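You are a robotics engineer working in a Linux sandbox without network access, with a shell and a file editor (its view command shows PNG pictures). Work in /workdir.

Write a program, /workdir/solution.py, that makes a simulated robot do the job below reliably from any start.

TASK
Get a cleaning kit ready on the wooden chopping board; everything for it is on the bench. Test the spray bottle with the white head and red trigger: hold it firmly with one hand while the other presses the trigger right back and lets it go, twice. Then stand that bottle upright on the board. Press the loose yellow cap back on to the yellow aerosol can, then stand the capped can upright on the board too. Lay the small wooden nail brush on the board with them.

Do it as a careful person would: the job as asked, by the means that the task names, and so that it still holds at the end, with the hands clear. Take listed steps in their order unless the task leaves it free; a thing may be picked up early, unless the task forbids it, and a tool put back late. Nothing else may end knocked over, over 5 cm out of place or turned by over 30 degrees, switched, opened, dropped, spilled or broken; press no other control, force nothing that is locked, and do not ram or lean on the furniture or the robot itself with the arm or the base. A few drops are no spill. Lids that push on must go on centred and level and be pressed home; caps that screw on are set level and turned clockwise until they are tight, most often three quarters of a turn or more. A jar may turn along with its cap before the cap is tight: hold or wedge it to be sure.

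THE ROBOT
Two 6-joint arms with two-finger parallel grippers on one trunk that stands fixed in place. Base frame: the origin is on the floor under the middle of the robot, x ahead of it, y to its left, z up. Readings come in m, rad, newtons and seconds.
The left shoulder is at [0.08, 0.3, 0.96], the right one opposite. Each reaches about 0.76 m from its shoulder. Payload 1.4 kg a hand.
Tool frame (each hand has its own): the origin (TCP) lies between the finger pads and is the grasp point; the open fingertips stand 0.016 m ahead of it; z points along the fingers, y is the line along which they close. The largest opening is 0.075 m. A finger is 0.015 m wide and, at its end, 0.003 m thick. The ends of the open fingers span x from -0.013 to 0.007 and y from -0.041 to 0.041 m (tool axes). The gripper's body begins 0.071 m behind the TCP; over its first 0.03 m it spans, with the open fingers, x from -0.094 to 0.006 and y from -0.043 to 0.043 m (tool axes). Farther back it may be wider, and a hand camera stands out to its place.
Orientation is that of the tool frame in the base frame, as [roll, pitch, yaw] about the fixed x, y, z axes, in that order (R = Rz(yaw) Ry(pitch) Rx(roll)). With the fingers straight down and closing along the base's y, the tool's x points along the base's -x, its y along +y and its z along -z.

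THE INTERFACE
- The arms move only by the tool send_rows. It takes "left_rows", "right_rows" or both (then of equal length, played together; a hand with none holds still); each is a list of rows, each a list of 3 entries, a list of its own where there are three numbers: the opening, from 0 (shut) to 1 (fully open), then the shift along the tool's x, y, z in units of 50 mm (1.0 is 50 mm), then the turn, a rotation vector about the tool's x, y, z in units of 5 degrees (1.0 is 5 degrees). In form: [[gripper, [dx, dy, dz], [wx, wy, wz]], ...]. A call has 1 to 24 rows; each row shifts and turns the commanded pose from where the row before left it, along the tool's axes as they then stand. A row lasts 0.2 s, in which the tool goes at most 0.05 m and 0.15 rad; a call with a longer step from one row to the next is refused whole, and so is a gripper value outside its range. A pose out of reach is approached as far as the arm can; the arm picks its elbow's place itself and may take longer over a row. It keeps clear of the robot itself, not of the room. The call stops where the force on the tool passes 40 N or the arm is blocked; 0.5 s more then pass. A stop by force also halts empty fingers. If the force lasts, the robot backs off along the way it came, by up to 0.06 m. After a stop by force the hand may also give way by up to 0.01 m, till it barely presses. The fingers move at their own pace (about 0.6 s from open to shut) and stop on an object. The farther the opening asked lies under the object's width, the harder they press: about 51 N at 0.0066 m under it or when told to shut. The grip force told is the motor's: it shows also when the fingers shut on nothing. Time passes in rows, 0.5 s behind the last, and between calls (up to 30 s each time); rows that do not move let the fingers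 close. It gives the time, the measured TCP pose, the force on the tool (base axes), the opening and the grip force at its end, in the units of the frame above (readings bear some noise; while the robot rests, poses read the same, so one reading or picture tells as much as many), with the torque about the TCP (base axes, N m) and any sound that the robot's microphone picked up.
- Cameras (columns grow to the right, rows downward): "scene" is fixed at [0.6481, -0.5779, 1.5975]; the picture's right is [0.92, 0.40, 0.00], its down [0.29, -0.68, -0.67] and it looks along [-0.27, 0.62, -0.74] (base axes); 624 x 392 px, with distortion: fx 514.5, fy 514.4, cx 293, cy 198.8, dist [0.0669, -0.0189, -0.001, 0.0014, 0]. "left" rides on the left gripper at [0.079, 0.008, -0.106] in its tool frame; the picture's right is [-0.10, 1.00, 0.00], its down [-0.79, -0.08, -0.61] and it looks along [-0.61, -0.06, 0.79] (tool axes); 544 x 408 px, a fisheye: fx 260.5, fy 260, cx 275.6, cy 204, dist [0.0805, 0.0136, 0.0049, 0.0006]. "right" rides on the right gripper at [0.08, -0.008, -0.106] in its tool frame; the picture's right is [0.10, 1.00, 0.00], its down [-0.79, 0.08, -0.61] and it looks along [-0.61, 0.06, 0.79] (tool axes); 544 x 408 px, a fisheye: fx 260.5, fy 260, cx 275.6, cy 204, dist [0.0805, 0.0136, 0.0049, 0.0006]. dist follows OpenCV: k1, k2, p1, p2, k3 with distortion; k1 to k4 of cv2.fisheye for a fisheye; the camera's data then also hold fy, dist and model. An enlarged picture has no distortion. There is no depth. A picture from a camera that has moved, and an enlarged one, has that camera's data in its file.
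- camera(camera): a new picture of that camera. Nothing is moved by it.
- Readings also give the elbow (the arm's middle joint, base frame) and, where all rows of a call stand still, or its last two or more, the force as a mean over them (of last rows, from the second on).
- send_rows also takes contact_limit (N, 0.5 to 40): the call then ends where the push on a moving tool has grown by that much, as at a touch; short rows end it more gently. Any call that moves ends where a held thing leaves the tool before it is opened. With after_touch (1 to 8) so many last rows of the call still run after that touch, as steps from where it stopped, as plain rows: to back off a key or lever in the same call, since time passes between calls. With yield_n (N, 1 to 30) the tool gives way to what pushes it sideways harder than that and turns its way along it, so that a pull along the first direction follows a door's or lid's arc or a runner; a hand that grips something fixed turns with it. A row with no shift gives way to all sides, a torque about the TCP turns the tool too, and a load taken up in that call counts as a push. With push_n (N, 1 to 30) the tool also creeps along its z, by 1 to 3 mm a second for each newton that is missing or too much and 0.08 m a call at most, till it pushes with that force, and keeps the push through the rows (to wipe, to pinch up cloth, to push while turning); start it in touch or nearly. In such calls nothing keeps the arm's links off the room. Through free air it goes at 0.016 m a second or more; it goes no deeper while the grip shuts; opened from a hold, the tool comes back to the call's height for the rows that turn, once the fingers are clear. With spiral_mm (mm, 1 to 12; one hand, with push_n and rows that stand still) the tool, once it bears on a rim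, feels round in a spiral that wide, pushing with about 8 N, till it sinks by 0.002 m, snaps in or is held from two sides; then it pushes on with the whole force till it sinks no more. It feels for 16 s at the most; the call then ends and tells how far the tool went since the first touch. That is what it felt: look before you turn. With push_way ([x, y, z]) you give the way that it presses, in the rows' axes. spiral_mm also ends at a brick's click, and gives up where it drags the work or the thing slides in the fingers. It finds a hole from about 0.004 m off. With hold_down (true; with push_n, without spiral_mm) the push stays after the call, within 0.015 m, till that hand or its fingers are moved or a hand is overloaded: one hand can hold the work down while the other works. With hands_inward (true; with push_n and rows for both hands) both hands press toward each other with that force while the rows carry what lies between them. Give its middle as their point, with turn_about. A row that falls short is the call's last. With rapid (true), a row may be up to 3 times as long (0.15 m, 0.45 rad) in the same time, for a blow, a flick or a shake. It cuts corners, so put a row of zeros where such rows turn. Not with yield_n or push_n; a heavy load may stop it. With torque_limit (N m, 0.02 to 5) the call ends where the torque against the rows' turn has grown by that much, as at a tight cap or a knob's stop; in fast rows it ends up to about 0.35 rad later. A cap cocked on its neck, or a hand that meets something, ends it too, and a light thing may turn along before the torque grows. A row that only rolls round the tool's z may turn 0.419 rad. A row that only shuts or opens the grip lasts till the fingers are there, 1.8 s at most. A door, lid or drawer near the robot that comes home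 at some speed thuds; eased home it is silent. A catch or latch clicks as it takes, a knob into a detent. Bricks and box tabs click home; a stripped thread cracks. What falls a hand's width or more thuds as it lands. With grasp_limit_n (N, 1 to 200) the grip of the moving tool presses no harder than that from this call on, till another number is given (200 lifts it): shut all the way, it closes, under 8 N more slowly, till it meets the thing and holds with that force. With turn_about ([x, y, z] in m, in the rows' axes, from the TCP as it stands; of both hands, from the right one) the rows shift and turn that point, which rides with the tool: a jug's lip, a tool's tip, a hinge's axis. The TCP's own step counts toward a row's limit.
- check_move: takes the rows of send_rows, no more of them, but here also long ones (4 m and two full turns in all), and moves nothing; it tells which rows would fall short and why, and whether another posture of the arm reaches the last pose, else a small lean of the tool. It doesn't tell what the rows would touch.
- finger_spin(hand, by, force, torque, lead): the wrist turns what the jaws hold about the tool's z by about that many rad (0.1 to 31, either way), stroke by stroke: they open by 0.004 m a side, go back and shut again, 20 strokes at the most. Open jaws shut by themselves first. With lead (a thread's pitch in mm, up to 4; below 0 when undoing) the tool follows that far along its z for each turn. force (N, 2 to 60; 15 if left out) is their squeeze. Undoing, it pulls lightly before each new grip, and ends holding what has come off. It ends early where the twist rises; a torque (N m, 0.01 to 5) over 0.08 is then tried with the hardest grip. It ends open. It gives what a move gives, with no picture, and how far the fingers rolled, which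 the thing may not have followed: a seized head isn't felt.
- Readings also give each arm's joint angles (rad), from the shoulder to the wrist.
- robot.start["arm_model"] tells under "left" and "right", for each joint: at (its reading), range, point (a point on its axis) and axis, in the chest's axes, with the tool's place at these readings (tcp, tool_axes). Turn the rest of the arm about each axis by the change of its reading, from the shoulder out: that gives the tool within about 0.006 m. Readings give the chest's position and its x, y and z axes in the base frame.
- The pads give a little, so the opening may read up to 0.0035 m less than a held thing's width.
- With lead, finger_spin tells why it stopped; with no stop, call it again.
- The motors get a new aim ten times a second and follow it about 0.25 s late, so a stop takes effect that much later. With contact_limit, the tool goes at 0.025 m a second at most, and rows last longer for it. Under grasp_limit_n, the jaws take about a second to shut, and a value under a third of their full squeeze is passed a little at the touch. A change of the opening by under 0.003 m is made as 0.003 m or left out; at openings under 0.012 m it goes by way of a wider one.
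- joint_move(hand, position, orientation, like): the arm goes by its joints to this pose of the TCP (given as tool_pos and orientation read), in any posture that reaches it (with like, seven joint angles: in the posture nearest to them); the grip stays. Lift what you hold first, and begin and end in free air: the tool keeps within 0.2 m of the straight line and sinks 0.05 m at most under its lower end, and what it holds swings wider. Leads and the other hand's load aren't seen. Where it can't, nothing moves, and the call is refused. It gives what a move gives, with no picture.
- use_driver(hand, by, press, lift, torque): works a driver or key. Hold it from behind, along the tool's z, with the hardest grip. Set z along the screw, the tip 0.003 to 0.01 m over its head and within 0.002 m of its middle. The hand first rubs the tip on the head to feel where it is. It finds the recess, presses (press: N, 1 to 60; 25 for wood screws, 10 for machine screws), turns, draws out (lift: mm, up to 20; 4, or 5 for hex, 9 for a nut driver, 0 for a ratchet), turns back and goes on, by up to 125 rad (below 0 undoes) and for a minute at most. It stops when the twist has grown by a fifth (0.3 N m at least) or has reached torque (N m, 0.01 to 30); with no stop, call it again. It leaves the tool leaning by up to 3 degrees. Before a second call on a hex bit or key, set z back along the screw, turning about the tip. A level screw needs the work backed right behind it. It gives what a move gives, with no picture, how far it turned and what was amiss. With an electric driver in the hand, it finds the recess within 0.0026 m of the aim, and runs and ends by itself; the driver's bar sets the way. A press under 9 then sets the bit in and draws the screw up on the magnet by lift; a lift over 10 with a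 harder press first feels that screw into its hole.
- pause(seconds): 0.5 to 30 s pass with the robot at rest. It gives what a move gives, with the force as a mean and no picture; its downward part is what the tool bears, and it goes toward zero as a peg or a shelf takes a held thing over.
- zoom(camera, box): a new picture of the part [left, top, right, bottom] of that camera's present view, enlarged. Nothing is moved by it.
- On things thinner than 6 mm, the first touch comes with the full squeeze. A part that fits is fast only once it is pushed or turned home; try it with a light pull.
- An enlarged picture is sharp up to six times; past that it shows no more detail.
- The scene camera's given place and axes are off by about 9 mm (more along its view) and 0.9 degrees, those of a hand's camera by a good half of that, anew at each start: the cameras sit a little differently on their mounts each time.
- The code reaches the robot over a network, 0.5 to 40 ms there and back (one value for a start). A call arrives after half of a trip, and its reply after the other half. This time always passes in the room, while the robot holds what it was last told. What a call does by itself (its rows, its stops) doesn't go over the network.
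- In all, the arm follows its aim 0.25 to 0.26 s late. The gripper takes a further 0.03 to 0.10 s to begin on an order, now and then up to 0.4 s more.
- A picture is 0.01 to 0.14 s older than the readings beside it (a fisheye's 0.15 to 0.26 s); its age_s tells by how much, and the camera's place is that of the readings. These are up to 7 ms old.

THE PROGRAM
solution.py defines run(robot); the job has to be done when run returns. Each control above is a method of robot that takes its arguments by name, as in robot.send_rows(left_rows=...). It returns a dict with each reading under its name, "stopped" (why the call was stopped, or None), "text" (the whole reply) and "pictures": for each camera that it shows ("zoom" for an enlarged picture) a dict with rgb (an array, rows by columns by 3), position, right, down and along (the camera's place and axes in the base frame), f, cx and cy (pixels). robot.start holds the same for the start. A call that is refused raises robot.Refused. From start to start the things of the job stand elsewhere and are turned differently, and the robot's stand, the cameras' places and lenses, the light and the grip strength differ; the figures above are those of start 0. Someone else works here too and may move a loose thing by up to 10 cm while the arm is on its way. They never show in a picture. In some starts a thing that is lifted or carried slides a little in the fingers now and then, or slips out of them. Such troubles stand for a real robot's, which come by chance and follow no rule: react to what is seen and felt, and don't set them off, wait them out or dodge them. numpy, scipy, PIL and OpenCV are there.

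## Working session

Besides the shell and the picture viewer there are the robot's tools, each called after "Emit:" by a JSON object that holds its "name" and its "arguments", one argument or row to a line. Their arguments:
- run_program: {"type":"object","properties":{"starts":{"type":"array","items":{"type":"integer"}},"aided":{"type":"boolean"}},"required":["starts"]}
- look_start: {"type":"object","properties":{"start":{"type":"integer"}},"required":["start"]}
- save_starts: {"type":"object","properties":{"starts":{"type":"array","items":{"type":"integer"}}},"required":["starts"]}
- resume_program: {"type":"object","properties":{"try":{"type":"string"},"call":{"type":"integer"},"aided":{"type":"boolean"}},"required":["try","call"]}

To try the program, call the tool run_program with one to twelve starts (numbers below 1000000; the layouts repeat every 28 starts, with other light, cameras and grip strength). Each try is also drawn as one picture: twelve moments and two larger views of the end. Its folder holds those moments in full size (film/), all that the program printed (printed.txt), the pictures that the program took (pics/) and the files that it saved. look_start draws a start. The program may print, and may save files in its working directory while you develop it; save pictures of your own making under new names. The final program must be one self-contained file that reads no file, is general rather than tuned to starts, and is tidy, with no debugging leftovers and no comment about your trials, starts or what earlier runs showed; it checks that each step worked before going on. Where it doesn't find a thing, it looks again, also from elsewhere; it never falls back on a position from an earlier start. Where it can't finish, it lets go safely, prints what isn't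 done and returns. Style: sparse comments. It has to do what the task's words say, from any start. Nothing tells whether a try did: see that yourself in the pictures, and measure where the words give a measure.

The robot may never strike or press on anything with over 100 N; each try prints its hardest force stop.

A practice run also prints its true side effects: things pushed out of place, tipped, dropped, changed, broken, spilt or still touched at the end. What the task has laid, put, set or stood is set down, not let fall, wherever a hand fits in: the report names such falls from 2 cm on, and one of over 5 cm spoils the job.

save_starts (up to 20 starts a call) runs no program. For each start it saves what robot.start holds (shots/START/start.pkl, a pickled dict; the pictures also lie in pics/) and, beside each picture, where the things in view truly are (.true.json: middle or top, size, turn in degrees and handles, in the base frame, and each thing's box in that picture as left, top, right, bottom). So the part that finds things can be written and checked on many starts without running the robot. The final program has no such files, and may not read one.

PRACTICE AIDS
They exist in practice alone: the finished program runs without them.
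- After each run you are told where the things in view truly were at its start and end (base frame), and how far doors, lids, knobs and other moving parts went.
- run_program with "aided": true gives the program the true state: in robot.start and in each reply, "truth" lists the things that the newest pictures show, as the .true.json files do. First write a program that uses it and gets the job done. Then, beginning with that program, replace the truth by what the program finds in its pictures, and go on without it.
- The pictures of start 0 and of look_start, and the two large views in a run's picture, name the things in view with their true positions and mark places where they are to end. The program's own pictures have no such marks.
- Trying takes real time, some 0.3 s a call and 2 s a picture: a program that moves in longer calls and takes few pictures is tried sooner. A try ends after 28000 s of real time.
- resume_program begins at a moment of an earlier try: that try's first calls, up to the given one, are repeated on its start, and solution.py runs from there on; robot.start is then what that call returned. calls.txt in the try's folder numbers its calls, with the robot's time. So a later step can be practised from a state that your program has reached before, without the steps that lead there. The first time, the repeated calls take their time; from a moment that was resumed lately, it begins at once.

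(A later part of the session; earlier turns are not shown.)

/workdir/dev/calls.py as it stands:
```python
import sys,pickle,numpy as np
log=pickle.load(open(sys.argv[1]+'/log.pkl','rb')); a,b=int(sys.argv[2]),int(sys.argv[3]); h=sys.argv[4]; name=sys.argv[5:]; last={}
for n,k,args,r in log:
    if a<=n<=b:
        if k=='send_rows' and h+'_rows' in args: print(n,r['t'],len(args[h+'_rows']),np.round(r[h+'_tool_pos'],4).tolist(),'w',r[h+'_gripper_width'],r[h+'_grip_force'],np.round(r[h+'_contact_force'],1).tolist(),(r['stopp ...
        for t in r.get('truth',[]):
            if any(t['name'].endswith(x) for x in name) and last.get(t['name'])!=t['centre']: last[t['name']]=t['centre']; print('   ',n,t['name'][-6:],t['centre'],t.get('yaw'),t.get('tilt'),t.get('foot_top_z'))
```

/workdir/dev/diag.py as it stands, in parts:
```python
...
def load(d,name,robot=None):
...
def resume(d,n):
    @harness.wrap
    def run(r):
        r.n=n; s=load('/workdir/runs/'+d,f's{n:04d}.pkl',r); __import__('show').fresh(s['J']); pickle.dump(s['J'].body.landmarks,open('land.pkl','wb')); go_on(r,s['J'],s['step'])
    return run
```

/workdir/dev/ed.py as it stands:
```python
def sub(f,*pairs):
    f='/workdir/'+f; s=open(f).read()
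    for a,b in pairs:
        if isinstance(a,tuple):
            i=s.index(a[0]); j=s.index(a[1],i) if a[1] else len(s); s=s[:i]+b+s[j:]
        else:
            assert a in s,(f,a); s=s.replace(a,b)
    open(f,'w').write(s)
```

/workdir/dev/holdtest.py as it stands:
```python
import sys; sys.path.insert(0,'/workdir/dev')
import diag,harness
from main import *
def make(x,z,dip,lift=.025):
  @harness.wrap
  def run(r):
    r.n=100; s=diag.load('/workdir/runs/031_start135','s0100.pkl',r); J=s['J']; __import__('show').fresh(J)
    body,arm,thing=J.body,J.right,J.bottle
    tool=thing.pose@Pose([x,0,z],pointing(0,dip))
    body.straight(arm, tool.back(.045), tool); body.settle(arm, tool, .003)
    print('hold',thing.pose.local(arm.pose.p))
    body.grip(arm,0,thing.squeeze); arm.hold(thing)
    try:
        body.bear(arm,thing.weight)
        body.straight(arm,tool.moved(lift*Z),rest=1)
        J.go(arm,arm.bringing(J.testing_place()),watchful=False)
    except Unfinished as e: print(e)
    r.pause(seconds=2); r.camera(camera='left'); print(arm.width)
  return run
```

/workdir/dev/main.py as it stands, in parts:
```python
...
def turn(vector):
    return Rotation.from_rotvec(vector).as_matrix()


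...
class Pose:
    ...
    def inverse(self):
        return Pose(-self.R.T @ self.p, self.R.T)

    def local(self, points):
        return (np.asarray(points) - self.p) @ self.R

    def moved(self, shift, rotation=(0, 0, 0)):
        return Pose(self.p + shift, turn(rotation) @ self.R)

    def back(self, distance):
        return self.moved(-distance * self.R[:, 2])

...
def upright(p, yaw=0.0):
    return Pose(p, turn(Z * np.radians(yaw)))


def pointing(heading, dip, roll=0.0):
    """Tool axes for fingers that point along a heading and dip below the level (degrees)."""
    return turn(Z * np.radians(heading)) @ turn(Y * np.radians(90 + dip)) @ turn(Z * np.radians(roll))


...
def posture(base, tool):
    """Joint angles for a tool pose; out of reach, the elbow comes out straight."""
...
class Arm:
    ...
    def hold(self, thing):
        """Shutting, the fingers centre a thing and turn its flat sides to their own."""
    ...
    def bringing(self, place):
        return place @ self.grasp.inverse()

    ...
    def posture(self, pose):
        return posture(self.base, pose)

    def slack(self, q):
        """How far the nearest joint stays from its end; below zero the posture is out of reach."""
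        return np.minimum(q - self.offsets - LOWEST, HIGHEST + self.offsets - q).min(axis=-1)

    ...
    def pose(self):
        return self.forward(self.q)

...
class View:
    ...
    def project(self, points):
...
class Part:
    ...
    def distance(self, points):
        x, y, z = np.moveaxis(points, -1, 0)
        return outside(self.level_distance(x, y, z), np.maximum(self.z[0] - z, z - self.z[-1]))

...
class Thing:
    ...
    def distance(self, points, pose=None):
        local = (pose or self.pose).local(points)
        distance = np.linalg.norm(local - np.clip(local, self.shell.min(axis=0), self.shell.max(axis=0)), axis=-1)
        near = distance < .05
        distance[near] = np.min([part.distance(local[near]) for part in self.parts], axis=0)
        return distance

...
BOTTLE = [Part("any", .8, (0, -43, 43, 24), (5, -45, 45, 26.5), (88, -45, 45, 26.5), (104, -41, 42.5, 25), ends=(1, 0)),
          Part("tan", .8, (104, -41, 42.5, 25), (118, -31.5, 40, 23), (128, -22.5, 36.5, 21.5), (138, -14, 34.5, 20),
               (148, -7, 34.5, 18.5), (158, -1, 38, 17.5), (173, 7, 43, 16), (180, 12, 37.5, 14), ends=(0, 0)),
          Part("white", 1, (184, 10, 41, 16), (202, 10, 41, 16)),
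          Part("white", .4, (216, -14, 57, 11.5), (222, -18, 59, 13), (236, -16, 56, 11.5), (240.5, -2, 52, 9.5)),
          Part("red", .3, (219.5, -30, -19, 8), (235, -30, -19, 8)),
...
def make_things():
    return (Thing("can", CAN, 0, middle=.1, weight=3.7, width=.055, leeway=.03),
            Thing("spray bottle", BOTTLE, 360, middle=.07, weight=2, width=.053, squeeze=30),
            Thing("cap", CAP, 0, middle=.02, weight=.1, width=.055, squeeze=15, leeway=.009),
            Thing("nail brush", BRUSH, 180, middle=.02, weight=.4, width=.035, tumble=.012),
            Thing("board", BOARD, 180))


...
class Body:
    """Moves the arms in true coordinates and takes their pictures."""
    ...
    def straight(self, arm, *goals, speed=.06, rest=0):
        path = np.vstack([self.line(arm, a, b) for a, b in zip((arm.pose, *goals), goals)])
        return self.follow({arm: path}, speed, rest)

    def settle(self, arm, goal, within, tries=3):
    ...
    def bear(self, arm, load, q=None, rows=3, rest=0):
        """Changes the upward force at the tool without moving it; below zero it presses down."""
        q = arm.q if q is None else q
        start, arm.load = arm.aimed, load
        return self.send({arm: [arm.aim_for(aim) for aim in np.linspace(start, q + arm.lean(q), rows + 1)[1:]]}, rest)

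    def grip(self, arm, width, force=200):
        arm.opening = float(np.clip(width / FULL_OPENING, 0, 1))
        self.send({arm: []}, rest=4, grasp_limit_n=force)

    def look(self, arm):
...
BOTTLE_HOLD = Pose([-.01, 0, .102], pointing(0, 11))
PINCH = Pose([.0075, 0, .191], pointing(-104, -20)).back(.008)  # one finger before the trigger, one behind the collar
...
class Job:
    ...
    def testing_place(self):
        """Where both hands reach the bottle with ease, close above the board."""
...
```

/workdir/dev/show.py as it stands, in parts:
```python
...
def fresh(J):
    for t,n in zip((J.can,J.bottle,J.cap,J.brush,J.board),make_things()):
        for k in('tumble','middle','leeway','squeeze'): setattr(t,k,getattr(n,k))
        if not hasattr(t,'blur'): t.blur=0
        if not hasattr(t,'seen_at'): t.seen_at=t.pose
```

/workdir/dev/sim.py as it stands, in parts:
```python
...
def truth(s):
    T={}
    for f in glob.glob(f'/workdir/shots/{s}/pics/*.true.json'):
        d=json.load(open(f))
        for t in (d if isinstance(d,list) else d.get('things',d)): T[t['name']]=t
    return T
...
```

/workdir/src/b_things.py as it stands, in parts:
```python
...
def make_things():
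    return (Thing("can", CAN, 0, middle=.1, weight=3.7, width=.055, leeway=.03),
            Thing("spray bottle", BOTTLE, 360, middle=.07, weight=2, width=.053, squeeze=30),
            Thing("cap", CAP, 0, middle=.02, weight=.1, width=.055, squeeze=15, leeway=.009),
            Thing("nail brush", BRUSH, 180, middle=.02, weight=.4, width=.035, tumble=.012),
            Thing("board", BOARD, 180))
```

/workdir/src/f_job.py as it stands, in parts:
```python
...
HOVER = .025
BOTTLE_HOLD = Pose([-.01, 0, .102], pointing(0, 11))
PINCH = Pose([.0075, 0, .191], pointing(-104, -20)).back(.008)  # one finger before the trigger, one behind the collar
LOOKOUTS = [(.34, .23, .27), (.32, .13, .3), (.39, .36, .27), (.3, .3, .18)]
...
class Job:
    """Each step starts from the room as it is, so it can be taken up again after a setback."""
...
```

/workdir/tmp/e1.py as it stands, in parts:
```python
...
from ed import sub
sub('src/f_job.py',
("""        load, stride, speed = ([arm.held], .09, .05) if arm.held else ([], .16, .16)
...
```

```bash
cd /workdir; dev/py dev/calls.py runs/039_start135 100 160 right "spray bottle" | cut -c1-200 | head -30; head -5 runs/039_start135/out.txt
```

```text
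101 99.2 9 [0.6153, -0.1234, 0.9607] w 0.0749 0.0 [-6.4, -0.7, -0.3] 
    101 bottle [0.611, -0.121, 0.956] 1.0 0 [0.857, 1.056]
102 101.6 4 [0.6159, -0.1241, 0.9605] w 0.0524 30.8 [-2.9, -1.1, 1.0] 
103 102.7 3 [0.6162, -0.1239, 0.9614] w 0.0524 30.0 [-2.9, -1.2, -2.9] 
104 103.6 2 [0.6148, -0.1239, 0.9693] w 0.0524 30.4 [-4.3, -2.1, -5.5] 
    104 bottle [0.61, -0.122, 0.963] 1.0 1 [0.862, 1.064]
105 104.5 2 [0.6164, -0.1219, 0.9768] w 0.0524 30.2 [0.2, -0.1, -4.7] 
    105 bottle [0.612, -0.121, 0.971] 1.0 1 [0.87, 1.072]
106 105.7 2 [0.6148, -0.1131, 0.9781] w 0.0524 30.4 [-4.7, -3.0, -3.7] 
    106 bottle [0.61, -0.113, 0.972] 3.0 2 [0.871, 1.073]
107 106.6 2 [0.6115, -0.1021, 0.9863] w 0.0524 30.3 [2.8, 0.8, -5.8] 
    107 bottle [0.607, -0.101, 0.98] 7.0 2 [0.879, 1.081]
108 107.5 2 [0.6073, -0.0875, 0.9924] w 0.0524 30.7 [-5.1, -3.3, -5.1] 
    108 bottle [0.604, -0.087, 0.986] 11.0 2 [0.885, 1.087]
109 108.5 2 [0.6004, -0.0696, 1.0015] w 0.0524 30.0 [5.0, 1.4, -4.7] 
    109 bottle [0.597, -0.069, 0.995] 16.0 2 [0.894, 1.096]
110 109.4 2 [0.5948, -0.0501, 1.0076] w 0.0524 30.6 [-4.8, -1.6, -2.3] 
    110 bottle [0.592, -0.05, 1.002] 23.0 2 [0.901, 1.103]
111 110.3 2 [0.5883, -0.0315, 1.0057] w 0.0524 30.1 [-6.5, -3.5, -2.6] 
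    111 bottle [0.585, -0.031, 1.0] 30.0 2 [0.898, 1.101]
112 111.2 2 [0.5814, -0.0128, 1.005] w 0.0524 30.3 [-4.7, -2.0, -2.3] 
    112 bottle [0.578, -0.012, 0.997] 37.0 4 [0.895, 1.1]
113 112.1 2 [0.5743, 0.0029, 1.0044] w 0.0524 30.0 [-4.8, -2.0, -2.6] 
    113 bottle [0.572, 0.003, 0.997] 43.0 3 [0.894, 1.099]
114 113.0 2 [0.5681, 0.0175, 1.0062] w 0.0524 30.7 [-5.5, -3.2, -2.9] 
    114 bottle [0.566, 0.018, 0.998] 49.0 3 [0.896, 1.1]
115 114.0 2 [0.5656, 0.0306, 1.0106] w 0.0524 29.3 [-10.9, -5.0, -3.2] 
    115 bottle [0.563, 0.032, 1.002] 53.0 3 [0.9, 1.105]
116 114.9 2 [0.5619, 0.0407, 1.0152] w 0.0524 29.6 [-5.8, -2.3, -2.5] 
    116 bottle [0.56, 0.041, 1.007] 56.0 3 [0.905, 1.109]
hold [ 0.003 -0.001  0.104]
0.0524
real 46
```

```bash
cd /workdir; sed -i "s/r.n=100; s=diag.load('\/workdir\/runs\/031_start135','s0100.pkl',r)/r.n=103; s=diag.load('\/workdir\/runs\/031_start135','s0103.pkl',r)/; s/body.straight(arm, tool.back(.045), tool); body.settle(arm, tool, .003)/body.straight(arm, tool)/" dev/holdtest.py; grep -n "r.n=\|straight" dev/holdtest.py
```

```text
7:    r.n=103; s=diag.load('/workdir/runs/031_start135','s0103.pkl',r); J=s['J']; __import__('show').fresh(J)
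10:    body.straight(arm, tool)
15:        body.straight(arm,tool.moved(lift*Z),rest=1)
```

Emit:
{"name": "resume_program", "arguments": {
  "try": "031_start135",
  "call": 103,
  "aided": true
}}

```text
start 135: the program ran to its end; ended at 121 s after 20 calls; force stops 0; side effects: citrus spray is still touched; picture: runs/040_start135/film.png
truly, at the start (base frame, m): citrus spray bottle middle [0.611, -0.121, 0.956], turned 1.0 degrees; citrus spray trigger middle [0.595, -0.122, 1.054], turned to -0.0 degrees (shut 0.0, open 19.0); board top [0.573, 0.094, 0.879], turned -78.0 degrees; wood polish can middle [0.498, -0.112, 0.966], turned -96.0 degrees; nail brush middle [0.492, 0.303, 0.874], turned 19.0 degrees; can cap middle [0.526, -0.203, 0.877], turned -89.0 degrees; wooden board middle [0.573, 0.094, 0.868], turned -78.0 degrees; wood polish button middle [0.498, -0.112, 1.085], slid to -0.0 (shut 0.0, open 0.003); bench left drawer middle [0.64, 0.354, 0.732], slid to 0.0 (shut 0.0, open 0.32); wooden spoon middle [0.601, -0.522, 0.864], turned -89.0 degrees; spray head middle [0.622, -0.121, 0.986], turned 1.0 degrees; bench middle drawer middle [0.648, -0.096, 0.732], slid to 0.0 (shut 0.0, open 0.32); bench right drawer middle [0.655, -0.546, 0.732], slid to 0.0 (shut 0.0, open 0.32); lot card middle [0.794, -0.354, 0.857], turned -100.0 degrees; dinner plate middle [0.819, 0.232, 0.869], turned -89.0 degrees
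truly, at the end (base frame, m): citrus spray bottle middle [0.557, 0.05, 1.007], turned 59.0 degrees; citrus spray trigger middle [0.548, 0.038, 1.105], turned to -0.0 degrees (shut 0.0, open 19.0); board top [0.573, 0.094, 0.879], turned -78.0 degrees; wood polish can middle [0.514, -0.351, 0.966], turned -124.0 degrees; nail brush middle [0.492, 0.303, 0.874], turned 19.0 degrees; spray head middle [0.563, 0.061, 1.037], turned 59.0 degrees; wooden board middle [0.573, 0.094, 0.868], turned -78.0 degrees; can cap middle [0.526, -0.203, 0.877], turned -89.0 degrees; slate middle [0.823, -0.018, 0.861], turned -89.0 degrees; bench middle drawer middle [0.648, -0.096, 0.732], slid to 0.0 (shut 0.0, open 0.32); dinner plate middle [0.819, 0.232, 0.869], turned -89.0 degrees; wood polish button middle [0.514, -0.351, 1.085], slid to -0.0 (shut 0.0, open 0.003); bench left drawer middle [0.64, 0.354, 0.732], slid to 0.0 (shut 0.0, open 0.32); enamel mug middle [0.976, 0.135, 0.897], turned 111.0 degrees
truly, parts that move: citrus spray trigger turns from 0 (shut) to 19 (open) degrees: -0 at the start, -0 to -0 on the way, -0 at the end; wood polish button slides from 0 (shut) to 3 (open) mm: -0 at the start, -0 to -0 on the way, -0 at the end; bench left drawer slides from 0 (shut) to 320 (open) mm: 0 at the start, 0 to 0 on the way, 0 at the end; bench middle drawer slides from 0 (shut) to 320 (open) mm: 0 at the start, 0 to 0 on the way, 0 at the end; bench right drawer slides from 0 (shut) to 320 (open) mm: 0 at the start, 0 to 0 on the way, 0 at the end
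hold [ 0.004 -0.001  0.104]
0.0522
real 44
```

```bash
cd /workdir; dev/py dev/calls.py runs/040_start135 100 160 right "spray bottle" | cut -c1-200 | head -24; head -3 runs/040_start135/out.txt
```

```text
104 101.1 3 [0.6176, -0.1229, 0.9602] w 0.0749 0.0 [-8.4, -2.0, -0.8] 
    104 bottle [0.611, -0.121, 0.956] 1.0 0 [0.857, 1.056]
105 103.6 4 [0.6178, -0.123, 0.9599] w 0.0522 30.3 [-3.1, -1.3, 1.0] 
    105 bottle [0.611, -0.12, 0.956] 0.0 0 [0.857, 1.056]
106 104.8 3 [0.6177, -0.1227, 0.961] w 0.0522 29.6 [0.6, 0.3, -2.0] 
107 105.7 2 [0.6165, -0.1217, 0.9685] w 0.0522 30.0 [-0.3, -0.8, -5.8] 
    107 bottle [0.61, -0.121, 0.963] 0.0 1 [0.862, 1.064]
108 106.6 2 [0.6157, -0.1217, 0.9774] w 0.0522 29.8 [-0.1, 0.4, -4.5] 
    108 bottle [0.609, -0.12, 0.972] 1.0 1 [0.871, 1.073]
109 107.8 2 [0.6138, -0.1109, 0.9776] w 0.0522 30.0 [-0.6, -0.8, -4.0] 
    109 bottle [0.608, -0.111, 0.972] 4.0 2 [0.871, 1.073]
110 108.8 2 [0.6111, -0.1008, 0.9825] w 0.0522 29.9 [0.4, -0.4, -5.8] 
    110 bottle [0.605, -0.101, 0.977] 7.0 2 [0.876, 1.078]
111 109.7 2 [0.6066, -0.0845, 0.992] w 0.0522 30.3 [1.3, 0.3, -4.9] 
    111 bottle [0.601, -0.084, 0.986] 11.0 2 [0.885, 1.088]
112 110.6 2 [0.5996, -0.0679, 0.9999] w 0.0522 29.6 [-0.3, -0.7, -5.8] 
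    112 bottle [0.595, -0.068, 0.994] 16.0 2 [0.893, 1.095]
113 111.5 2 [0.5944, -0.0483, 1.0044] w 0.0522 30.2 [-4.8, -1.9, -2.9] 
    113 bottle [0.59, -0.049, 0.999] 23.0 2 [0.898, 1.1]
114 112.4 2 [0.5892, -0.0292, 1.0027] w 0.0522 29.7 [-4.2, -3.3, -0.7] 
    114 bottle [0.585, -0.03, 0.997] 30.0 1 [0.896, 1.098]
115 113.3 2 [0.5822, -0.0106, 1.0012] w 0.0522 30.2 [-5.6, -2.5, -2.6] 
    115 bottle [0.578, -0.011, 0.995] 37.0 1 [0.894, 1.096]
116 114.2 2 [0.5751, 0.0058, 1.0028] w 0.0522 30.0 [-7.4, -3.3, -3.1] 
hold [ 0.004 -0.001  0.104]
0.0522
real 44
```

```bash
cd /workdir; cat > solution.py <<'E'
import sys; sys.path.insert(0,'/workdir/dev')
import diag,harness
from main import *
@harness.wrap
def run(r):
    r.n=100; s=diag.load('/workdir/runs/031_start135','s0100.pkl',r); J=s['J']; __import__('show').fresh(J)
    body,arm,thing=J.body,J.right,J.bottle
    def say(what):
        b,t=r.truth['citrus spray bottle'],r.truth['citrus spray trigger']
        print(what,'w',arm.width,'hand',arm.pose.p.round(3),'bottle',b['centre'],b['yaw'],'tilt',b.get('tilt'),'trig',(np.array(t['centre'])-b['centre']).round(3),b['foot_top_z'][0])
    for x,lift in ((.003,.03),(.008,.03),(-.002,.03),(.003,.052),(-.01,.03)):
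        b=r.truth['citrus spray bottle']
        if b.get('tilt',0)>5: break
        thing.pose=upright([*b['centre'][:2],J.room.bench],b['yaw'])
        tool=thing.pose@Pose([x,0,.102],pointing(0,11))
        body.straight(arm, tool.back(.045), tool); body.settle(arm, tool, .002)
        print('HOLD',thing.pose.local(arm.pose.p))
        body.grip(arm,0,thing.squeeze); arm.hold(thing); arm.gripped_width=0
        body.bear(arm,thing.weight); body.straight(arm,tool.moved(lift*Z),rest=1); say('lifted')
        for f in (8,4,2,1):
            body.grip(arm,0,f); say(f)
            if arm.width<.048: break
        body.grip(arm,0,30); say(30)
        body.grip(arm,.075); arm.held=None; arm.load=0; arm.command=arm.command; say('open')
        body.straight(arm,arm.pose.back(.07)); body.straight(arm,tool.back(.075)); r.camera(camera='left')
E
```

```text
(no output)
```

Emit:
{"name": "resume_program", "arguments": {
  "try": "031_start135",
  "call": 100,
  "aided": true
}}

```text
start 135: the program ran to its end; ended at 118 s after 16 calls; force stops 0; side effects: citrus spray tipped; citrus spray was dropped, not set down; picture: runs/041_start135/film.png
truly, at the start (base frame, m): citrus spray bottle middle [0.611, -0.121, 0.956], turned 1.0 degrees; citrus spray trigger middle [0.595, -0.122, 1.054], turned to -0.0 degrees (shut 0.0, open 19.0); board top [0.573, 0.094, 0.879], turned -78.0 degrees; wood polish can middle [0.498, -0.112, 0.966], turned -96.0 degrees; nail brush middle [0.492, 0.303, 0.874], turned 19.0 degrees; can cap middle [0.526, -0.203, 0.877], turned -89.0 degrees; wooden board middle [0.573, 0.094, 0.868], turned -78.0 degrees; wood polish button middle [0.498, -0.112, 1.085], slid to -0.0 (shut 0.0, open 0.003); bench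 left drawer middle [0.64, 0.354, 0.732], slid to 0.0 (shut 0.0, open 0.32); wooden spoon middle [0.601, -0.522, 0.864], turned -89.0 degrees; spray head middle [0.622, -0.121, 0.986], turned 1.0 degrees; bench middle drawer middle [0.648, -0.096, 0.732], slid to 0.0 (shut 0.0, open 0.32); bench right drawer middle [0.655, -0.546, 0.732], slid to 0.0 (shut 0.0, open 0.32); lot card middle [0.794, -0.354, 0.857], turned -100.0 degrees; dinner plate middle [0.819, 0.232, 0.869], turned -89.0 degrees
truly, at the end (base frame, m): citrus spray bottle middle [0.687, -0.17, 0.887], turned 83.0 degrees; citrus spray trigger middle [0.783, -0.197, 0.891], turned to -0.0 degrees (shut 0.0, open 19.0); board top [0.573, 0.094, 0.879], turned -78.0 degrees; wood polish can middle [0.514, -0.351, 0.966], turned -124.0 degrees; nail brush middle [0.492, 0.303, 0.874], turned 19.0 degrees; can cap middle [0.526, -0.203, 0.877], turned -89.0 degrees; wooden board middle [0.573, 0.094, 0.868], turned -78.0 degrees; wood polish button middle [0.514, -0.351, 1.085], slid to -0.0 (shut 0.0, open 0.003); bench middle drawer middle [0.648, -0.096, 0.732], slid to 0.0 (shut 0.0, open 0.32); spray head middle [0.718, -0.163, 0.884], turned 83.0 degrees; slate middle [0.823, -0.018, 0.861], turned -89.0 degrees; lot card middle [0.794, -0.354, 0.857], turned -100.0 degrees; wooden spoon middle [0.601, -0.522, 0.864], turned -89.0 degrees
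truly, parts that move: citrus spray trigger turns from 0 (shut) to 19 (open) degrees: -0 at the start, -0 to -0 on the way, -0 at the end; wood polish button slides from 0 (shut) to 3 (open) mm: -0 at the start, -0 to -0 on the way, -0 at the end; bench left drawer slides from 0 (shut) to 320 (open) mm: 0 at the start, 0 to 0 on the way, 0 at the end; bench middle drawer slides from 0 (shut) to 320 (open) mm: 0 at the start, 0 to 0 on the way, 0 at the end; bench right drawer slides from 0 (shut) to 320 (open) mm: 0 at the start, 0 to 0 on the way, 0 at the end
 !! 113 ['heard: thud']
open w 0.0745 hand [ 0.617 -0.12   0.99 ] bottle [0.687, -0.17, 0.887] 83.0 tilt 90 trig [ 0.096 -0.027  0.004] 0.848
real 37
```

```bash
cd /workdir; cut -c1-170 runs/041_start135/out.txt
```

```text
HOLD [0.002 0.001 0.103]
lifted w 0.0524 hand [ 0.615 -0.12   0.983] bottle [0.612, -0.121, 0.98] 0.0 tilt 0 trig [-0.016  0.001  0.098] 0.88
8 w 0.0533 hand [ 0.614 -0.121  0.982] bottle [0.611, -0.121, 0.979] 0.0 tilt 2 trig [-0.013  0.001  0.098] 0.877
4 w 0.0535 hand [ 0.615 -0.121  0.983] bottle [0.612, -0.121, 0.979] -1.0 tilt 14 trig [0.007 0.002 0.099] 0.871
2 w 0.0536 hand [ 0.615 -0.121  0.983] bottle [0.612, -0.121, 0.979] -1.0 tilt 15 trig [0.009 0.002 0.099] 0.871
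1 w 0.0536 hand [ 0.614 -0.121  0.984] bottle [0.611, -0.121, 0.98] -2.0 tilt 37 trig [0.045 0.002 0.088] 0.873
30 w 0.0525 hand [ 0.614 -0.121  0.984] bottle [0.611, -0.121, 0.98] -2.0 tilt 37 trig [0.045 0.002 0.088] 0.873
   !! 113 ['heard: thud']
open w 0.0745 hand [ 0.617 -0.12   0.99 ] bottle [0.687, -0.17, 0.887] 83.0 tilt 90 trig [ 0.096 -0.027  0.004] 0.848
real 37
```

```bash
cd /workdir; cat > dev/fade.py <<'E'
import sys; sys.path.insert(0,'/workdir/dev')
import diag,harness
from main import *
def make(cases):
  @harness.wrap
  def run(r):
    r.n=100; s=diag.load('/workdir/runs/031_start135','s0100.pkl',r); J=s['J']; __import__('show').fresh(J)
    body,arm,thing=J.body,J.right,J.bottle; home=thing.pose
    def true():
        b,t=r.truth['citrus spray bottle'],r.truth['citrus spray trigger']; d=np.array(t['centre'])-b['centre']
        pitch=np.degrees(np.arctan2(d[0],d[2]))+9.3
        return Pose(b['centre'],turn(Z*np.radians(b['yaw']))@turn(Y*np.radians(pitch)))@Pose(-.0995*Z),pitch,b.get('tilt')
    def say(what):
        P,pitch,tilt=true(); print(what,'w',arm.width,'at',(P.local(arm.pose.p)*1e3).round(),'pitch',round(pitch),'tilt',tilt,'foot',round((P.p[2]-home.p[2])*1e3))
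    for x,z,lift,drop in cases:
        P,pitch,tilt=true()
        if tilt>5: break
        thing.pose=upright([*P.p[:2],J.room.bench],P.yaw)
        tool=thing.pose@Pose([x,0,z],pointing(0,8))
        body.straight(arm, tool.back(.045), tool); body.settle(arm, tool, .002)
        body.grip(arm,0,thing.squeeze); arm.hold(thing); arm.gripped_width=0
        body.bear(arm,thing.weight); body.straight(arm,tool.moved(lift*Z),rest=1); say('LIFTED')
        for f in (4,2,1,1):
            body.grip(arm,0,f); say(f)
            if abs(true()[1])>12: break
        if drop:
            body.grip(arm,.057,1); say('slack'); body.grip(arm,0,30); say('again'); arm.load=0; body.grip(arm,.075); say('open')
            arm.held=None; body.straight(arm,arm.pose.back(.07))
        else:
            body.grip(arm,0,30); thing.pose=true()[0]; arm.grasp=arm.pose.inverse()@thing.pose
            place=home@Pose(R=turn(Y*np.radians(np.clip(true()[1],0,10))))
            body.straight(arm,arm.bringing(place.moved(.02*Z)),arm.bringing(place.moved(.003*Z)),speed=.03); body.bear(arm,0)
            arm.held=None; body.grip(arm,.075); body.straight(arm,arm.pose.back(.07))
        body.straight(arm,tool.back(.075)); r.camera(camera='left')
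  return run
E
cat > solution.py <<'E'
import sys; sys.path.insert(0,'/workdir/dev')
import fade
run=fade.make([(.008,.125,.03,0),(.011,.125,.03,0),(.005,.125,.03,0),(.008,.112,.03,0),(.005,.112,.03,0),(.008,.104,.03,0),(.002,.125,.03,0)])
E
```

```text
(no output)
```

Emit:
{"name": "resume_program", "arguments": {
  "try": "031_start135",
  "call": 100,
  "aided": true
}}

```text
start 135: the program ran to its end; ended at 217 s after 98 calls; force stops 0; side effects: citrus spray tipped; citrus spray was dropped, not set down; picture: runs/042_start135/film.png
truly, at the start (base frame, m): citrus spray bottle middle [0.611, -0.121, 0.956], turned 1.0 degrees; citrus spray trigger middle [0.595, -0.122, 1.054], turned to -0.0 degrees (shut 0.0, open 19.0); board top [0.573, 0.094, 0.879], turned -78.0 degrees; wood polish can middle [0.498, -0.112, 0.966], turned -96.0 degrees; nail brush middle [0.492, 0.303, 0.874], turned 19.0 degrees; can cap middle [0.526, -0.203, 0.877], turned -89.0 degrees; wooden board middle [0.573, 0.094, 0.868], turned -78.0 degrees; wood polish button middle [0.498, -0.112, 1.085], slid to -0.0 (shut 0.0, open 0.003); bench left drawer middle [0.64, 0.354, 0.732], slid to 0.0 (shut 0.0, open 0.32); wooden spoon middle [0.601, -0.522, 0.864], turned -89.0 degrees; spray head middle [0.622, -0.121, 0.986], turned 1.0 degrees; bench middle drawer middle [0.648, -0.096, 0.732], slid to 0.0 (shut 0.0, open 0.32); bench right drawer middle [0.655, -0.546, 0.732], slid to 0.0 (shut 0.0, open 0.32); lot card middle [0.794, -0.354, 0.857], turned -100.0 degrees; dinner plate middle [0.819, 0.232, 0.869], turned -89.0 degrees
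truly, at the end (base frame, m): citrus spray bottle middle [0.651, -0.127, 0.906], turned 0.0 degrees; citrus spray trigger middle [0.748, -0.122, 0.927], turned to -0.0 degrees (shut 0.0, open 19.0); board top [0.573, 0.094, 0.879], turned -78.0 degrees; wood polish can middle [0.514, -0.351, 0.966], turned -124.0 degrees; nail brush middle [0.492, 0.303, 0.874], turned 19.0 degrees; can cap middle [0.526, -0.203, 0.877], turned -89.0 degrees; wood polish button middle [0.514, -0.351, 1.085], slid to -0.0 (shut 0.0, open 0.003); wooden board middle [0.573, 0.094, 0.868], turned -78.0 degrees; spray head middle [0.681, -0.125, 0.896], turned 0.0 degrees; bench middle drawer middle [0.648, -0.096, 0.732], slid to 0.0 (shut 0.0, open 0.32); slate middle [0.823, -0.018, 0.861], turned -89.0 degrees; lot card middle [0.794, -0.354, 0.857], turned -100.0 degrees; wooden spoon middle [0.601, -0.522, 0.864], turned -89.0 degrees
truly, parts that move: citrus spray trigger turns from 0 (shut) to 19 (open) degrees: -0 at the start, -0 to -0 on the way, -0 at the end; wood polish button slides from 0 (shut) to 3 (open) mm: -0 at the start, -0 to -0 on the way, -0 at the end; bench left drawer slides from 0 (shut) to 320 (open) mm: 0 at the start, 0 to 0 on the way, 0 at the end; bench middle drawer slides from 0 (shut) to 320 (open) mm: 0 at the start, 0 to 0 on the way, 0 at the end; bench right drawer slides from 0 (shut) to 320 (open) mm: 0 at the start, 0 to 0 on the way, 0 at the end; spray starch button slides from 0 (shut) to 3 (open) mm: -0 at the start, -0 to -0 on the way, -0 at the end
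foot 28
   !! 192 ['heard: thud', 'stopped in row 2 (right hand): the held thing left the tool; the commanded pose is now the measured one']
real 180
```

```bash
cd /workdir; cut -c1-170 runs/042_start135/out.txt
```

```text
LIFTED w 0.0463 at [  8.   1. 125.] pitch 1 tilt 1 foot 24
4 w 0.0476 at [  9.   1. 125.] pitch 1 tilt 1 foot 24
2 w 0.0475 at [  6.   1. 127.] pitch 20 tilt 20 foot 32
LIFTED w 0.0461 at [ 11.  -1. 125.] pitch 1 tilt 1 foot 24
4 w 0.047 at [ 12.  -2. 125.] pitch 2 tilt 2 foot 24
2 w 0.0473 at [ 11.  -1. 125.] pitch 6 tilt 7 foot 26
1 w 0.0473 at [ 11.  -1. 125.] pitch 6 tilt 7 foot 26
1 w 0.0473 at [ 11.  -1. 125.] pitch 6 tilt 7 foot 26
LIFTED w 0.0466 at [  5.  -0. 124.] pitch 1 tilt 1 foot 24
4 w 0.0479 at [  3.   0. 126.] pitch 18 tilt 19 foot 29
   !! 168 ['stopped in row 2 (right hand): the held thing left the tool; the commanded pose is now the measured one']
LIFTED w 0.0375 at [ 21.   0. 144.] pitch -1 tilt 1 foot 1
4 w 0.0386 at [ 21.   1. 144.] pitch -1 tilt 1 foot 1
2 w 0.0388 at [ 21.   0. 144.] pitch -1 tilt 1 foot 1
1 w 0.0388 at [ 21.  -1. 143.] pitch -1 tilt 1 foot 1
1 w 0.0388 at [ 21.   1. 144.] pitch -1 tilt 1 foot 1
LIFTED w 0.0505 at [  5.  -1. 113.] pitch 1 tilt 1 foot 22
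4 w 0.0517 at [  3.  -1. 116.] pitch 20 tilt 20 foot 28
   !! 192 ['heard: thud', 'stopped in row 2 (right hand): the held thing left the tool; the commanded pose is now the measured one']
real 180
```

```bash
cd /workdir; cat > tmp/ov.py <<'E'
import diag
from main import *
s=diag.load('/workdir/runs/031_start130','s0131.pkl'); J=s['J']; v=s['views'][0]; a=J.right
K=4; im=cv2.resize((255*(v.rgb/255.)**.6).astype(np.uint8),None,fx=K,fy=K,interpolation=cv2.INTER_CUBIC)
def line(P,c,closed=True):
    P=np.array(P,float); P=np.vstack([P,P[:1]]) if closed else P
    Q=np.vstack([np.linspace(p,q,8) for p,q in zip(P,P[1:])])
    cv2.polylines(im,[((v.project(a.pose(Q/1e3))+.5)*K).astype(np.int32)],False,c,1,cv2.LINE_AA)
w=a.width*500
side=np.sign(a.pose.local(J.left.pose.p)[1]); print(side,w)
prof=[(7,16),(-8,16),(-20,-8),(-36,-30),(-56,-46),(-76,-54),(-94,-57),(-94,-71),(6,-71)]
line([(x,side*w,z) for x,z in prof],(0,255,0))
line([(x,side*(w+3+(16-z)*.25),z) for x,z in prof],(255,0,0))
for x,z in prof: line([(x,side*w,z),(x,side*(w+3+(16-z)*.25),z)],(255,255,0),False)
im=im[::-1,::-1][200*K:408*K,260*K:544*K]
cv2.imwrite('tmp/m0.png',im[...,::-1])
E
dev/py tmp/ov.py
```

```text
1.0 26.200000000000003
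```

View /workdir/tmp/m0.png

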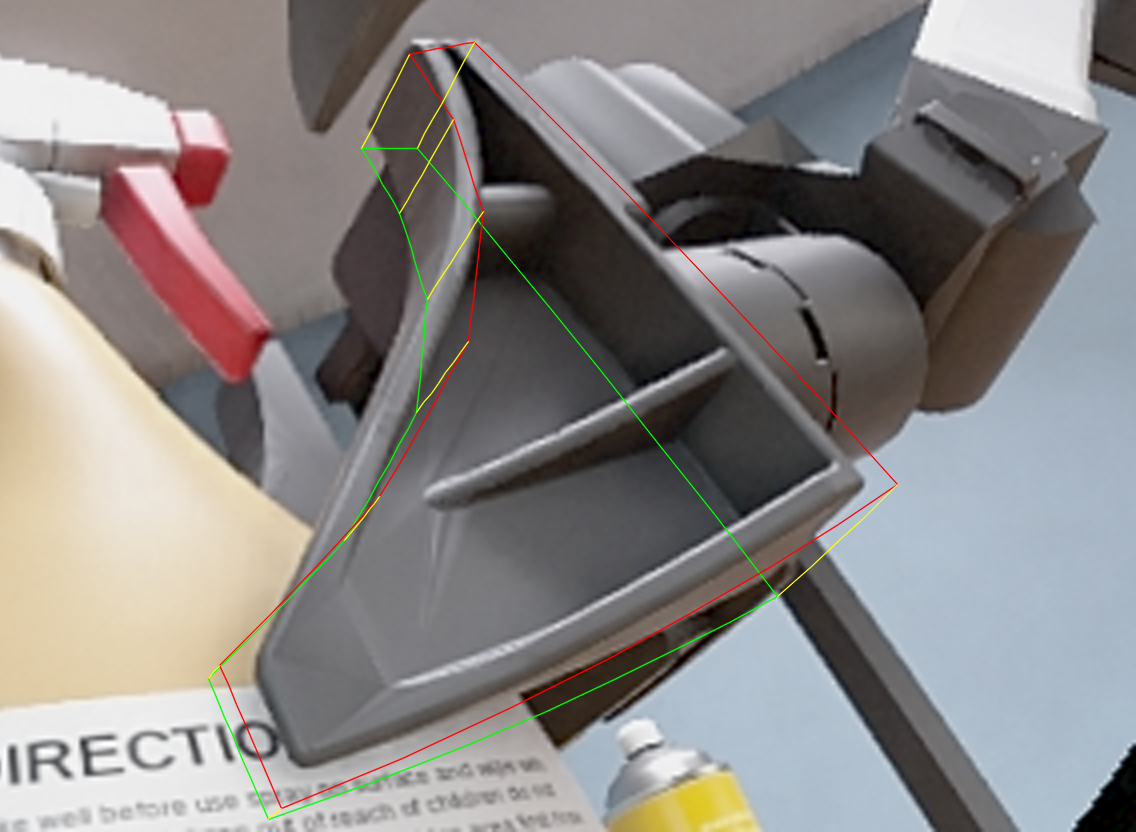

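```bash
cd /workdir; grep -n -A4 "^def pointing" src/a_core.py; cat > tmp/pin.py <<'E'
from main import *
from scipy.spatial import cKDTree
EZ=np.array([-71,-57,-54,-46,-30,-8,16.]); EX=np.array([-94,-94,-76,-56,-36,-20,-8.])
pts=[]
for z in np.r_[np.arange(-71,-57,3.5),np.arange(-57,-46,.7),np.arange(-46,16.1,2)]:
    top=np.interp(z,EZ,EX); t=3+.23*(16-z)
    for x in np.linspace(top,7,int((7-top)/4)+2): pts+=[(x,0,z),(x,t,z)]
    for y in np.linspace(0,t,int(t/3)+2): pts+=[(top,y,z),(7,y,z)]
F=np.array(pts)/1e3
BODY=np.array([(x,y,-71) for x in np.linspace(-94,6,30) for y in np.linspace(-43,43,25)])/1e3
def finger(w,s): return (F+[0,w/2,0])*[1,s,1]
def hand(w): return np.vstack([finger(w,1),finger(w,-1),BODY])
b=make_things()[1]; b.pose=Pose()
def judge(H,P,tree=None):
    tree=tree or cKDTree(H(hand(.051)))
    o=[P.back(d)(hand(.075)) for d in (0,.012,.025,.04)]
    hh=min(tree.query(p,distance_upper_bound=.03)[0].min() for p in o)
    p=np.vstack(o); parts=[q.distance(p).min() for q in BOTTLE]
    s=1 if P.R[0,1]<0 else -1   # front finger
    res=[]
    for side,targets,extra in ((s,[5],.012),(-s,[1,2],0)):
        for w in np.arange(.075,.02,-.001):
            q=P(finger(w,side)); d=np.min([BOTTLE[i].distance(q) for i in targets],axis=0)
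            if d.min()<.0008: break
        c=q[d.argmin()]; q2=P(finger(w-2*extra,side))
        res+=[(.075-w)/2,c[2],.016-P.local(c)[2],min(BOTTLE[i].distance(x).min() for i in (3,4) for x in (q,q2))]
    return np.array([hh,parts[1],parts[2],min(parts[3:5]),parts[5],*res])*1e3
def pinch(psi,dip,roll,z,front=.0055,over=.013):
    R=pointing(-90-psi,dip,roll); s=1 if R[0,1]<0 else -1
    t=np.array([np.interp(z,[.173,.197],[-.027,-.019]),0,z]); P=Pose(t,R)@Pose([0,-s*(.0375-front-.007*np.sin(np.radians(psi))),-(.016-over)])
    return P
if __name__=='__main__':
    print('hands neck collar head trig | front: gap z fromtip head | rear: gap z fromtip head')
    print('now',judge(BOTTLE_HOLD,PINCH).round().astype(int), PINCH.p)
    for hold in [(12,114,4),(10,110,6)]:
        H=Pose([hold[0]/1e3,0,hold[1]/1e3],pointing(0,hold[2])); tree=cKDTree(H(hand(.051)))
        for psi,dip,roll in product((14,22,30),(-10,-20),(0,10)):
            print(hold,psi,dip,roll,judge(H,pinch(psi,dip,roll,.19),tree).round().astype(int))
E
dev/py tmp/pin.py
```

```text
85:def pointing(heading, dip, roll=0.0):
86-    """Tool axes for fingers that point along a heading and dip below the level (degrees)."""
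87-    return turn(Z * np.radians(heading)) @ turn(Y * np.radians(90 + dip)) @ turn(Z * np.radians(roll))
88-
89-
hands neck collar head trig | front: gap z fromtip head | rear: gap z fromtip head
now [ 11   8   4  11   6   6 184   8  13   4 190  12  11] [0.00931866 0.00729424 0.18826384]
(12, 114, 4) 14 -10 0 [  0  10   7   1   3   3 182  20   8   6 200  22   1]
(12, 114, 4) 14 -10 10 [  0  16   5  -7   2   2 181  20   8   5 200  22  -7]
(12, 114, 4) 14 -20 0 [  0   8   7   7   3   3 181  20  11   6 187  24   7]
(12, 114, 4) 14 -20 10 [  0  14   5  -3   1   1 180  20  11   5 201  20  -2]
(12, 114, 4) 22 -10 0 [  1  10   8  -3   4   3 182  18   7   7 188  30  -3]
(12, 114, 4) 22 -10 10 [  1  16   6  -9   2   2 181  18   8   6 202  28  -9]
(12, 114, 4) 22 -20 0 [  1   7   8   5   3   3 181  20  11   7 176  36   5]
(12, 114, 4) 22 -20 10 [  0  13   6  -5   2   1 180  20  11   5 202  26  -4]
(12, 114, 4) 30 -10 0 [  3  11  10  -3   4   4 182  18   6   9 187  36  -6]
(12, 114, 4) 30 -10 10 [  3  16   8 -11   2   2 181  18   7   8 201  34 -11]
(12, 114, 4) 30 -20 0 [  1   7  10   3   4   3 181  20  11   7 174  42   2]
(12, 114, 4) 30 -20 10 [  1  14   7  -6   2   2 180  20  11   7 202  30  -6]
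(10, 110, 6) 14 -10 0 [  0  10   7   1   3   3 182  20   8   6 200  22   1]
(10, 110, 6) 14 -10 10 [  0  16   5  -7   2   2 181  20   8   5 200  22  -7]
(10, 110, 6) 14 -20 0 [  1   8   7   7   3   3 181  20  11   6 187  24   7]
(10, 110, 6) 14 -20 10 [  0  14   5  -3   1   1 180  20  11   5 201  20  -2]
(10, 110, 6) 22 -10 0 [  1  10   8  -3   4   3 182  18   7   7 188  30  -3]
(10, 110, 6) 22 -10 10 [  1  16   6  -9   2   2 181  18   8   6 202  28  -9]
(10, 110, 6) 22 -20 0 [  1   7   8   5   3   3 181  20  11   7 176  36   5]
(10, 110, 6) 22 -20 10 [  1  13   6  -5   2   1 180  20  11   5 202  26  -4]
(10, 110, 6) 30 -10 0 [  3  11  10  -3   4   4 182  18   6   9 187  36  -6]
(10, 110, 6) 30 -10 10 [  4  16   8 -11   2   2 181  18   7   8 201  34 -11]
(10, 110, 6) 30 -20 0 [  2   7  10   3   4   3 181  20  11   7 174  42   2]
(10, 110, 6) 30 -20 10 [  2  14   7  -6   2   2 180  20  11   7 202  30  -6]
```

```bash
cd /workdir; cat > tmp/pin2.py <<'E'
from pin import *
import sys
rng=np.random.default_rng(0)
def make(v): return Pose(np.array(v[:3])/1e3,pointing(-90-v[3],v[4],v[5]))
def score(j): return min(j[0]-2,j[1]+1,j[2]+1,j[3],j[4],j[7]-3,j[8],j[12]+1,j[6]-175)+.02*min(j[0],12)
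for hold in eval(sys.argv[1]):
    H=Pose([hold[0]/1e3,0,hold[1]/1e3],pointing(0,hold[2])); tree=cKDTree(H(hand(.051)))
    v=np.array([11,0,190,25,-15,0.]); best=score(judge(H,make(v),tree))
    for i in range(350):
        u=v+rng.normal(0,1,6)*[1,2,2,3,4,3]*(1 if i<150 else .4)*(rng.random(6)<.6); s=score(judge(H,make(u),tree))
        if s>best: v,best=u,s
    print(hold,v.round(1),round(best,1),judge(H,make(v),tree).round().astype(int),flush=True)
E
dev/py tmp/pin2.py "[(12,114,4),(12,108,5)]" & dev/py tmp/pin2.py "[(12,114,0),(8,108,5)]"; wait
```

```text
(12, 114, 4) [ 1.260e+01 -1.000e-01  1.888e+02  2.730e+01 -3.500e+00 -1.270e+01] 5.2 [ 10   5  10   8   5   5 208   8   5   6 175  22   4]
(12, 114, 0) [  7.8  -5.4 185.6  33.8  -9.6 -12. ] 7.2 [ 12   6  11  10   7   7 205  10   8   6 173  32   6]
(12, 108, 5) [ 10.   -4.5 190.8  33.3 -29.3  -8.3] 7.0 [  9   8  11   9   7   7 192  10   7   7 172  34  13]
(8, 108, 5) [ 11.1   0.4 192.2  25.4 -27.1  -6.1] 7.2 [ 10   7   8   9   7   7 192  10   7   8 176  32  10]
```

```bash
cd /workdir; cat > tmp/pin3.py <<'E'
import diag
from pin import *
import main
s=diag.load('/workdir/runs/031_start135','s0100.pkl'); J=s['J']
def make(v): return Pose(np.array(v[:3])/1e3,pointing(-90-v[3],v[4],v[5]))
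def reach(H,P):
    main.BOTTLE_HOLD,main.PINCH=H,P; p=J.testing_place()
    out=[]
    best=max((min(a.slack(a.posture(q@t)) for a,t in ((J.right,H),(J.left,P),(J.left,P.back(.05)))),x,y,yaw) for x,y,yaw in product(np.arange(.46,.72,.025),np.arange(-.1,.19,.025),range(30,101,10)) for q in [upright([x,y,p.p[2]],yaw)])
    return p.p.round(3),round(p.yaw),[round(a.slack(a.posture(p@t)),2) for a,t in ((J.right,H),(J.left,P),(J.left,P.back(.05)))],np.round(best,2)
print(reach(BOTTLE_HOLD,PINCH))
H=Pose([.012,0,.112],pointing(0,5))
for dip in (-10,-20,-25,-30): print(dip,reach(H,make([10,-4.5,190,33,dip,-8])))
E
dev/py tmp/pin3.py | sed 's/np.float64//g'; sed -i 's/v=np.array(\[11,0,190,25,-15,0.\])/v=np.array([10,-4,188,32,hold[3],-8.])/; s/\[1,2,2,3,4,3\]/[1,2,2,3,0,3]/; s/j\[6\]-175)/j[6]-175,205-j[6])/' tmp/pin2.py; echo "np.set_printoptions(suppress=True)" >> tmp/pin.py; dev/py tmp/pin2.py "[(12,112,5,-20),(12,112,5,-10),(10,112,5,-20)]" & dev/py tmp/pin2.py "[(12,116,3,-20),(12,116,3,-10),(12,106,8,-20)]"; wait
```

```text
(array([0.56 , 0.05 , 0.908]), 60, [(0.91), (0.34), (0.2)], array([ 0.53,  0.66, -0.08, 60.  ]))
-10 (array([0.56 , 0.05 , 0.908]), 60, [(0.91), (0.64), (0.55)], array([ 0.7 ,  0.59, -0.05, 60.  ]))
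-20 (array([0.56 , 0.05 , 0.908]), 70, [(0.7), (0.34), (0.18)], array([ 0.5 ,  0.61, -0.1 , 60.  ]))
-25 (array([0.635, 0.025, 0.908]), 70, [(0.47), (0.4), (0.21)], array([ 0.4 ,  0.66, -0.05, 70.  ]))
-30 (array([ 0.66 , -0.   ,  0.908]), 60, [(0.51), (0.25), (0.2)], array([ 0.28,  0.64, -0.1 , 70.  ]))
(12, 112, 5, -20) [  9.9  -5.5 190.9  34.3 -20.   -9.3] 6.5 [  9   8  12   9   6   6 191  10   6   7 173  36   8]
(12, 116, 3, -20) [  8.3  -6.6 190.2  37.7 -20.   -9. ] 7.2 [ 10   8  12  10   7   7 190  10   7   8 173  36   7]
(12, 112, 5, -10) [  9.4  -5.4 188.4  32.  -10.  -11.1] 5.8 [  8   7  11   9   6   5 189  10   6   6 173  32   5]
(12, 116, 3, -10) [  9.2  -4.5 187.7  31.4 -10.  -11.7] 6.6 [  9   6  10   9   6   6 188  10   7   5 172  30   6]
(10, 112, 5, -20) [  8.9  -5.2 189.8  33.3 -20.  -10.3] 7.2 [  9   7  11  10   7   7 191  10   7   6 172  34   9]
(12, 106, 8, -20) [  9.8  -8.  190.7  36.7 -20.  -10.6] 5.5 [  7  10  14   7   5   5 192  10   6   9 172  36   8]
```

```bash
cd /workdir; cat > tmp/e.py <<'E'
import sys; sys.path.insert(0,'dev')
from ed import sub
sub('src/f_job.py',("BOTTLE_HOLD = Pose([-.01, 0, .102], pointing(0, 11))","BOTTLE_HOLD = Pose([.011, 0, .113], pointing(0, 5))  # over its centre of mass, so that it hangs straight"),
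("PINCH = Pose([.0075, 0, .191], pointing(-104, -20)).back(.008)  # one finger before the trigger, one behind the collar","PINCH = Pose([.009, -.006, .19], pointing(-124, -20, -10))  # one finger before the trigger, one behind the neck"))
sub('src/b_things.py',('middle=.07, weight=2, width=.053','middle=.07, weight=2, width=.051'))
E
python3 tmp/e.py; dev/py -c "import main"; cat > solution.py <<'E'
import sys; sys.path.insert(0,'/workdir/dev')
import diag,main
steps=main.Job.steps; main.Job.steps=lambda s:steps(s)[:3]
grip=main.Body.grip
def g(s,arm,w,f=200):
    grip(s,arm,w,f)
    if arm is s.left: s.look(arm)
main.Body.grip=g
run=diag.resume('031_start135',100)
E
```

```text
(no output)
```

Emit:
{"name": "resume_program", "arguments": {
  "try": "031_start135",
  "call": 100,
  "aided": true
}}

```text
start 135: the program ran to its end; ended at 179 s after 86 calls; force stops 0; side effects: none; picture: runs/043_start135/film.png
truly, at the start (base frame, m): citrus spray bottle middle [0.611, -0.121, 0.956], turned 1.0 degrees; citrus spray trigger middle [0.595, -0.122, 1.054], turned to -0.0 degrees (shut 0.0, open 19.0); board top [0.573, 0.094, 0.879], turned -78.0 degrees; wood polish can middle [0.498, -0.112, 0.966], turned -96.0 degrees; nail brush middle [0.492, 0.303, 0.874], turned 19.0 degrees; can cap middle [0.526, -0.203, 0.877], turned -89.0 degrees; wooden board middle [0.573, 0.094, 0.868], turned -78.0 degrees; wood polish button middle [0.498, -0.112, 1.085], slid to -0.0 (shut 0.0, open 0.003); bench left drawer middle [0.64, 0.354, 0.732], slid to 0.0 (shut 0.0, open 0.32); wooden spoon middle [0.601, -0.522, 0.864], turned -89.0 degrees; spray head middle [0.622, -0.121, 0.986], turned 1.0 degrees; bench middle drawer middle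 [0.648, -0.096, 0.732], slid to 0.0 (shut 0.0, open 0.32); bench right drawer middle [0.655, -0.546, 0.732], slid to 0.0 (shut 0.0, open 0.32); lot card middle [0.794, -0.354, 0.857], turned -100.0 degrees; dinner plate middle [0.819, 0.232, 0.869], turned -89.0 degrees
truly, at the end (base frame, m): citrus spray bottle middle [0.616, 0.069, 0.978], turned 82.0 degrees; citrus spray trigger middle [0.614, 0.053, 1.076], turned to -0.0 degrees (shut 0.0, open 19.0); board top [0.573, 0.094, 0.879], turned -78.0 degrees; wood polish can middle [0.514, -0.351, 0.966], turned -124.0 degrees; nail brush middle [0.492, 0.303, 0.874], turned 19.0 degrees; spray head middle [0.618, 0.081, 1.008], turned 82.0 degrees; wooden board middle [0.573, 0.094, 0.868], turned -78.0 degrees; can cap middle [0.526, -0.203, 0.877], turned -89.0 degrees; slate middle [0.823, -0.018, 0.861], turned -89.0 degrees; bench middle drawer middle [0.648, -0.096, 0.732], slid to 0.0 (shut 0.0, open 0.32); dinner plate middle [0.819, 0.232, 0.869], turned -89.0 degrees; wood polish button middle [0.514, -0.351, 1.085], slid to -0.0 (shut 0.0, open 0.003); enamel mug middle [0.976, 0.135, 0.897], turned 111.0 degrees; lot card middle [0.794, -0.354, 0.857], turned -100.0 degrees; bench left drawer middle [0.64, 0.354, 0.732], slid to 0.0 (shut 0.0, open 0.32); bottle cap middle [1.036, 0.016, 1.003], turned -65.0 degrees
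truly, parts that move: citrus spray trigger turns from 0 (shut) to 19 (open) degrees: -0 at the start, -0 to 19 on the way, -0 at the end; wood polish button slides from 0 (shut) to 3 (open) mm: -0 at the start, -0 to -0 on the way, -0 at the end; bench left drawer slides from 0 (shut) to 320 (open) mm: 0 at the start, 0 to 0 on the way, 0 at the end; bench middle drawer slides from 0 (shut) to 320 (open) mm: 0 at the start, 0 to 0 on the way, 0 at the end; bench right drawer slides from 0 (shut) to 320 (open) mm: 0 at the start, 0 to 0 on the way, 0 at the end
86 set_down<put_on_board: | SPRAY BOTTLE s0.65 n558 d1.4 m2 e[2 -0 1] y1  (can 0.62/132 cap 0.58/62 ush 0.55/65 ard 0.89/185)
DONE 186 178.8
real 196
```

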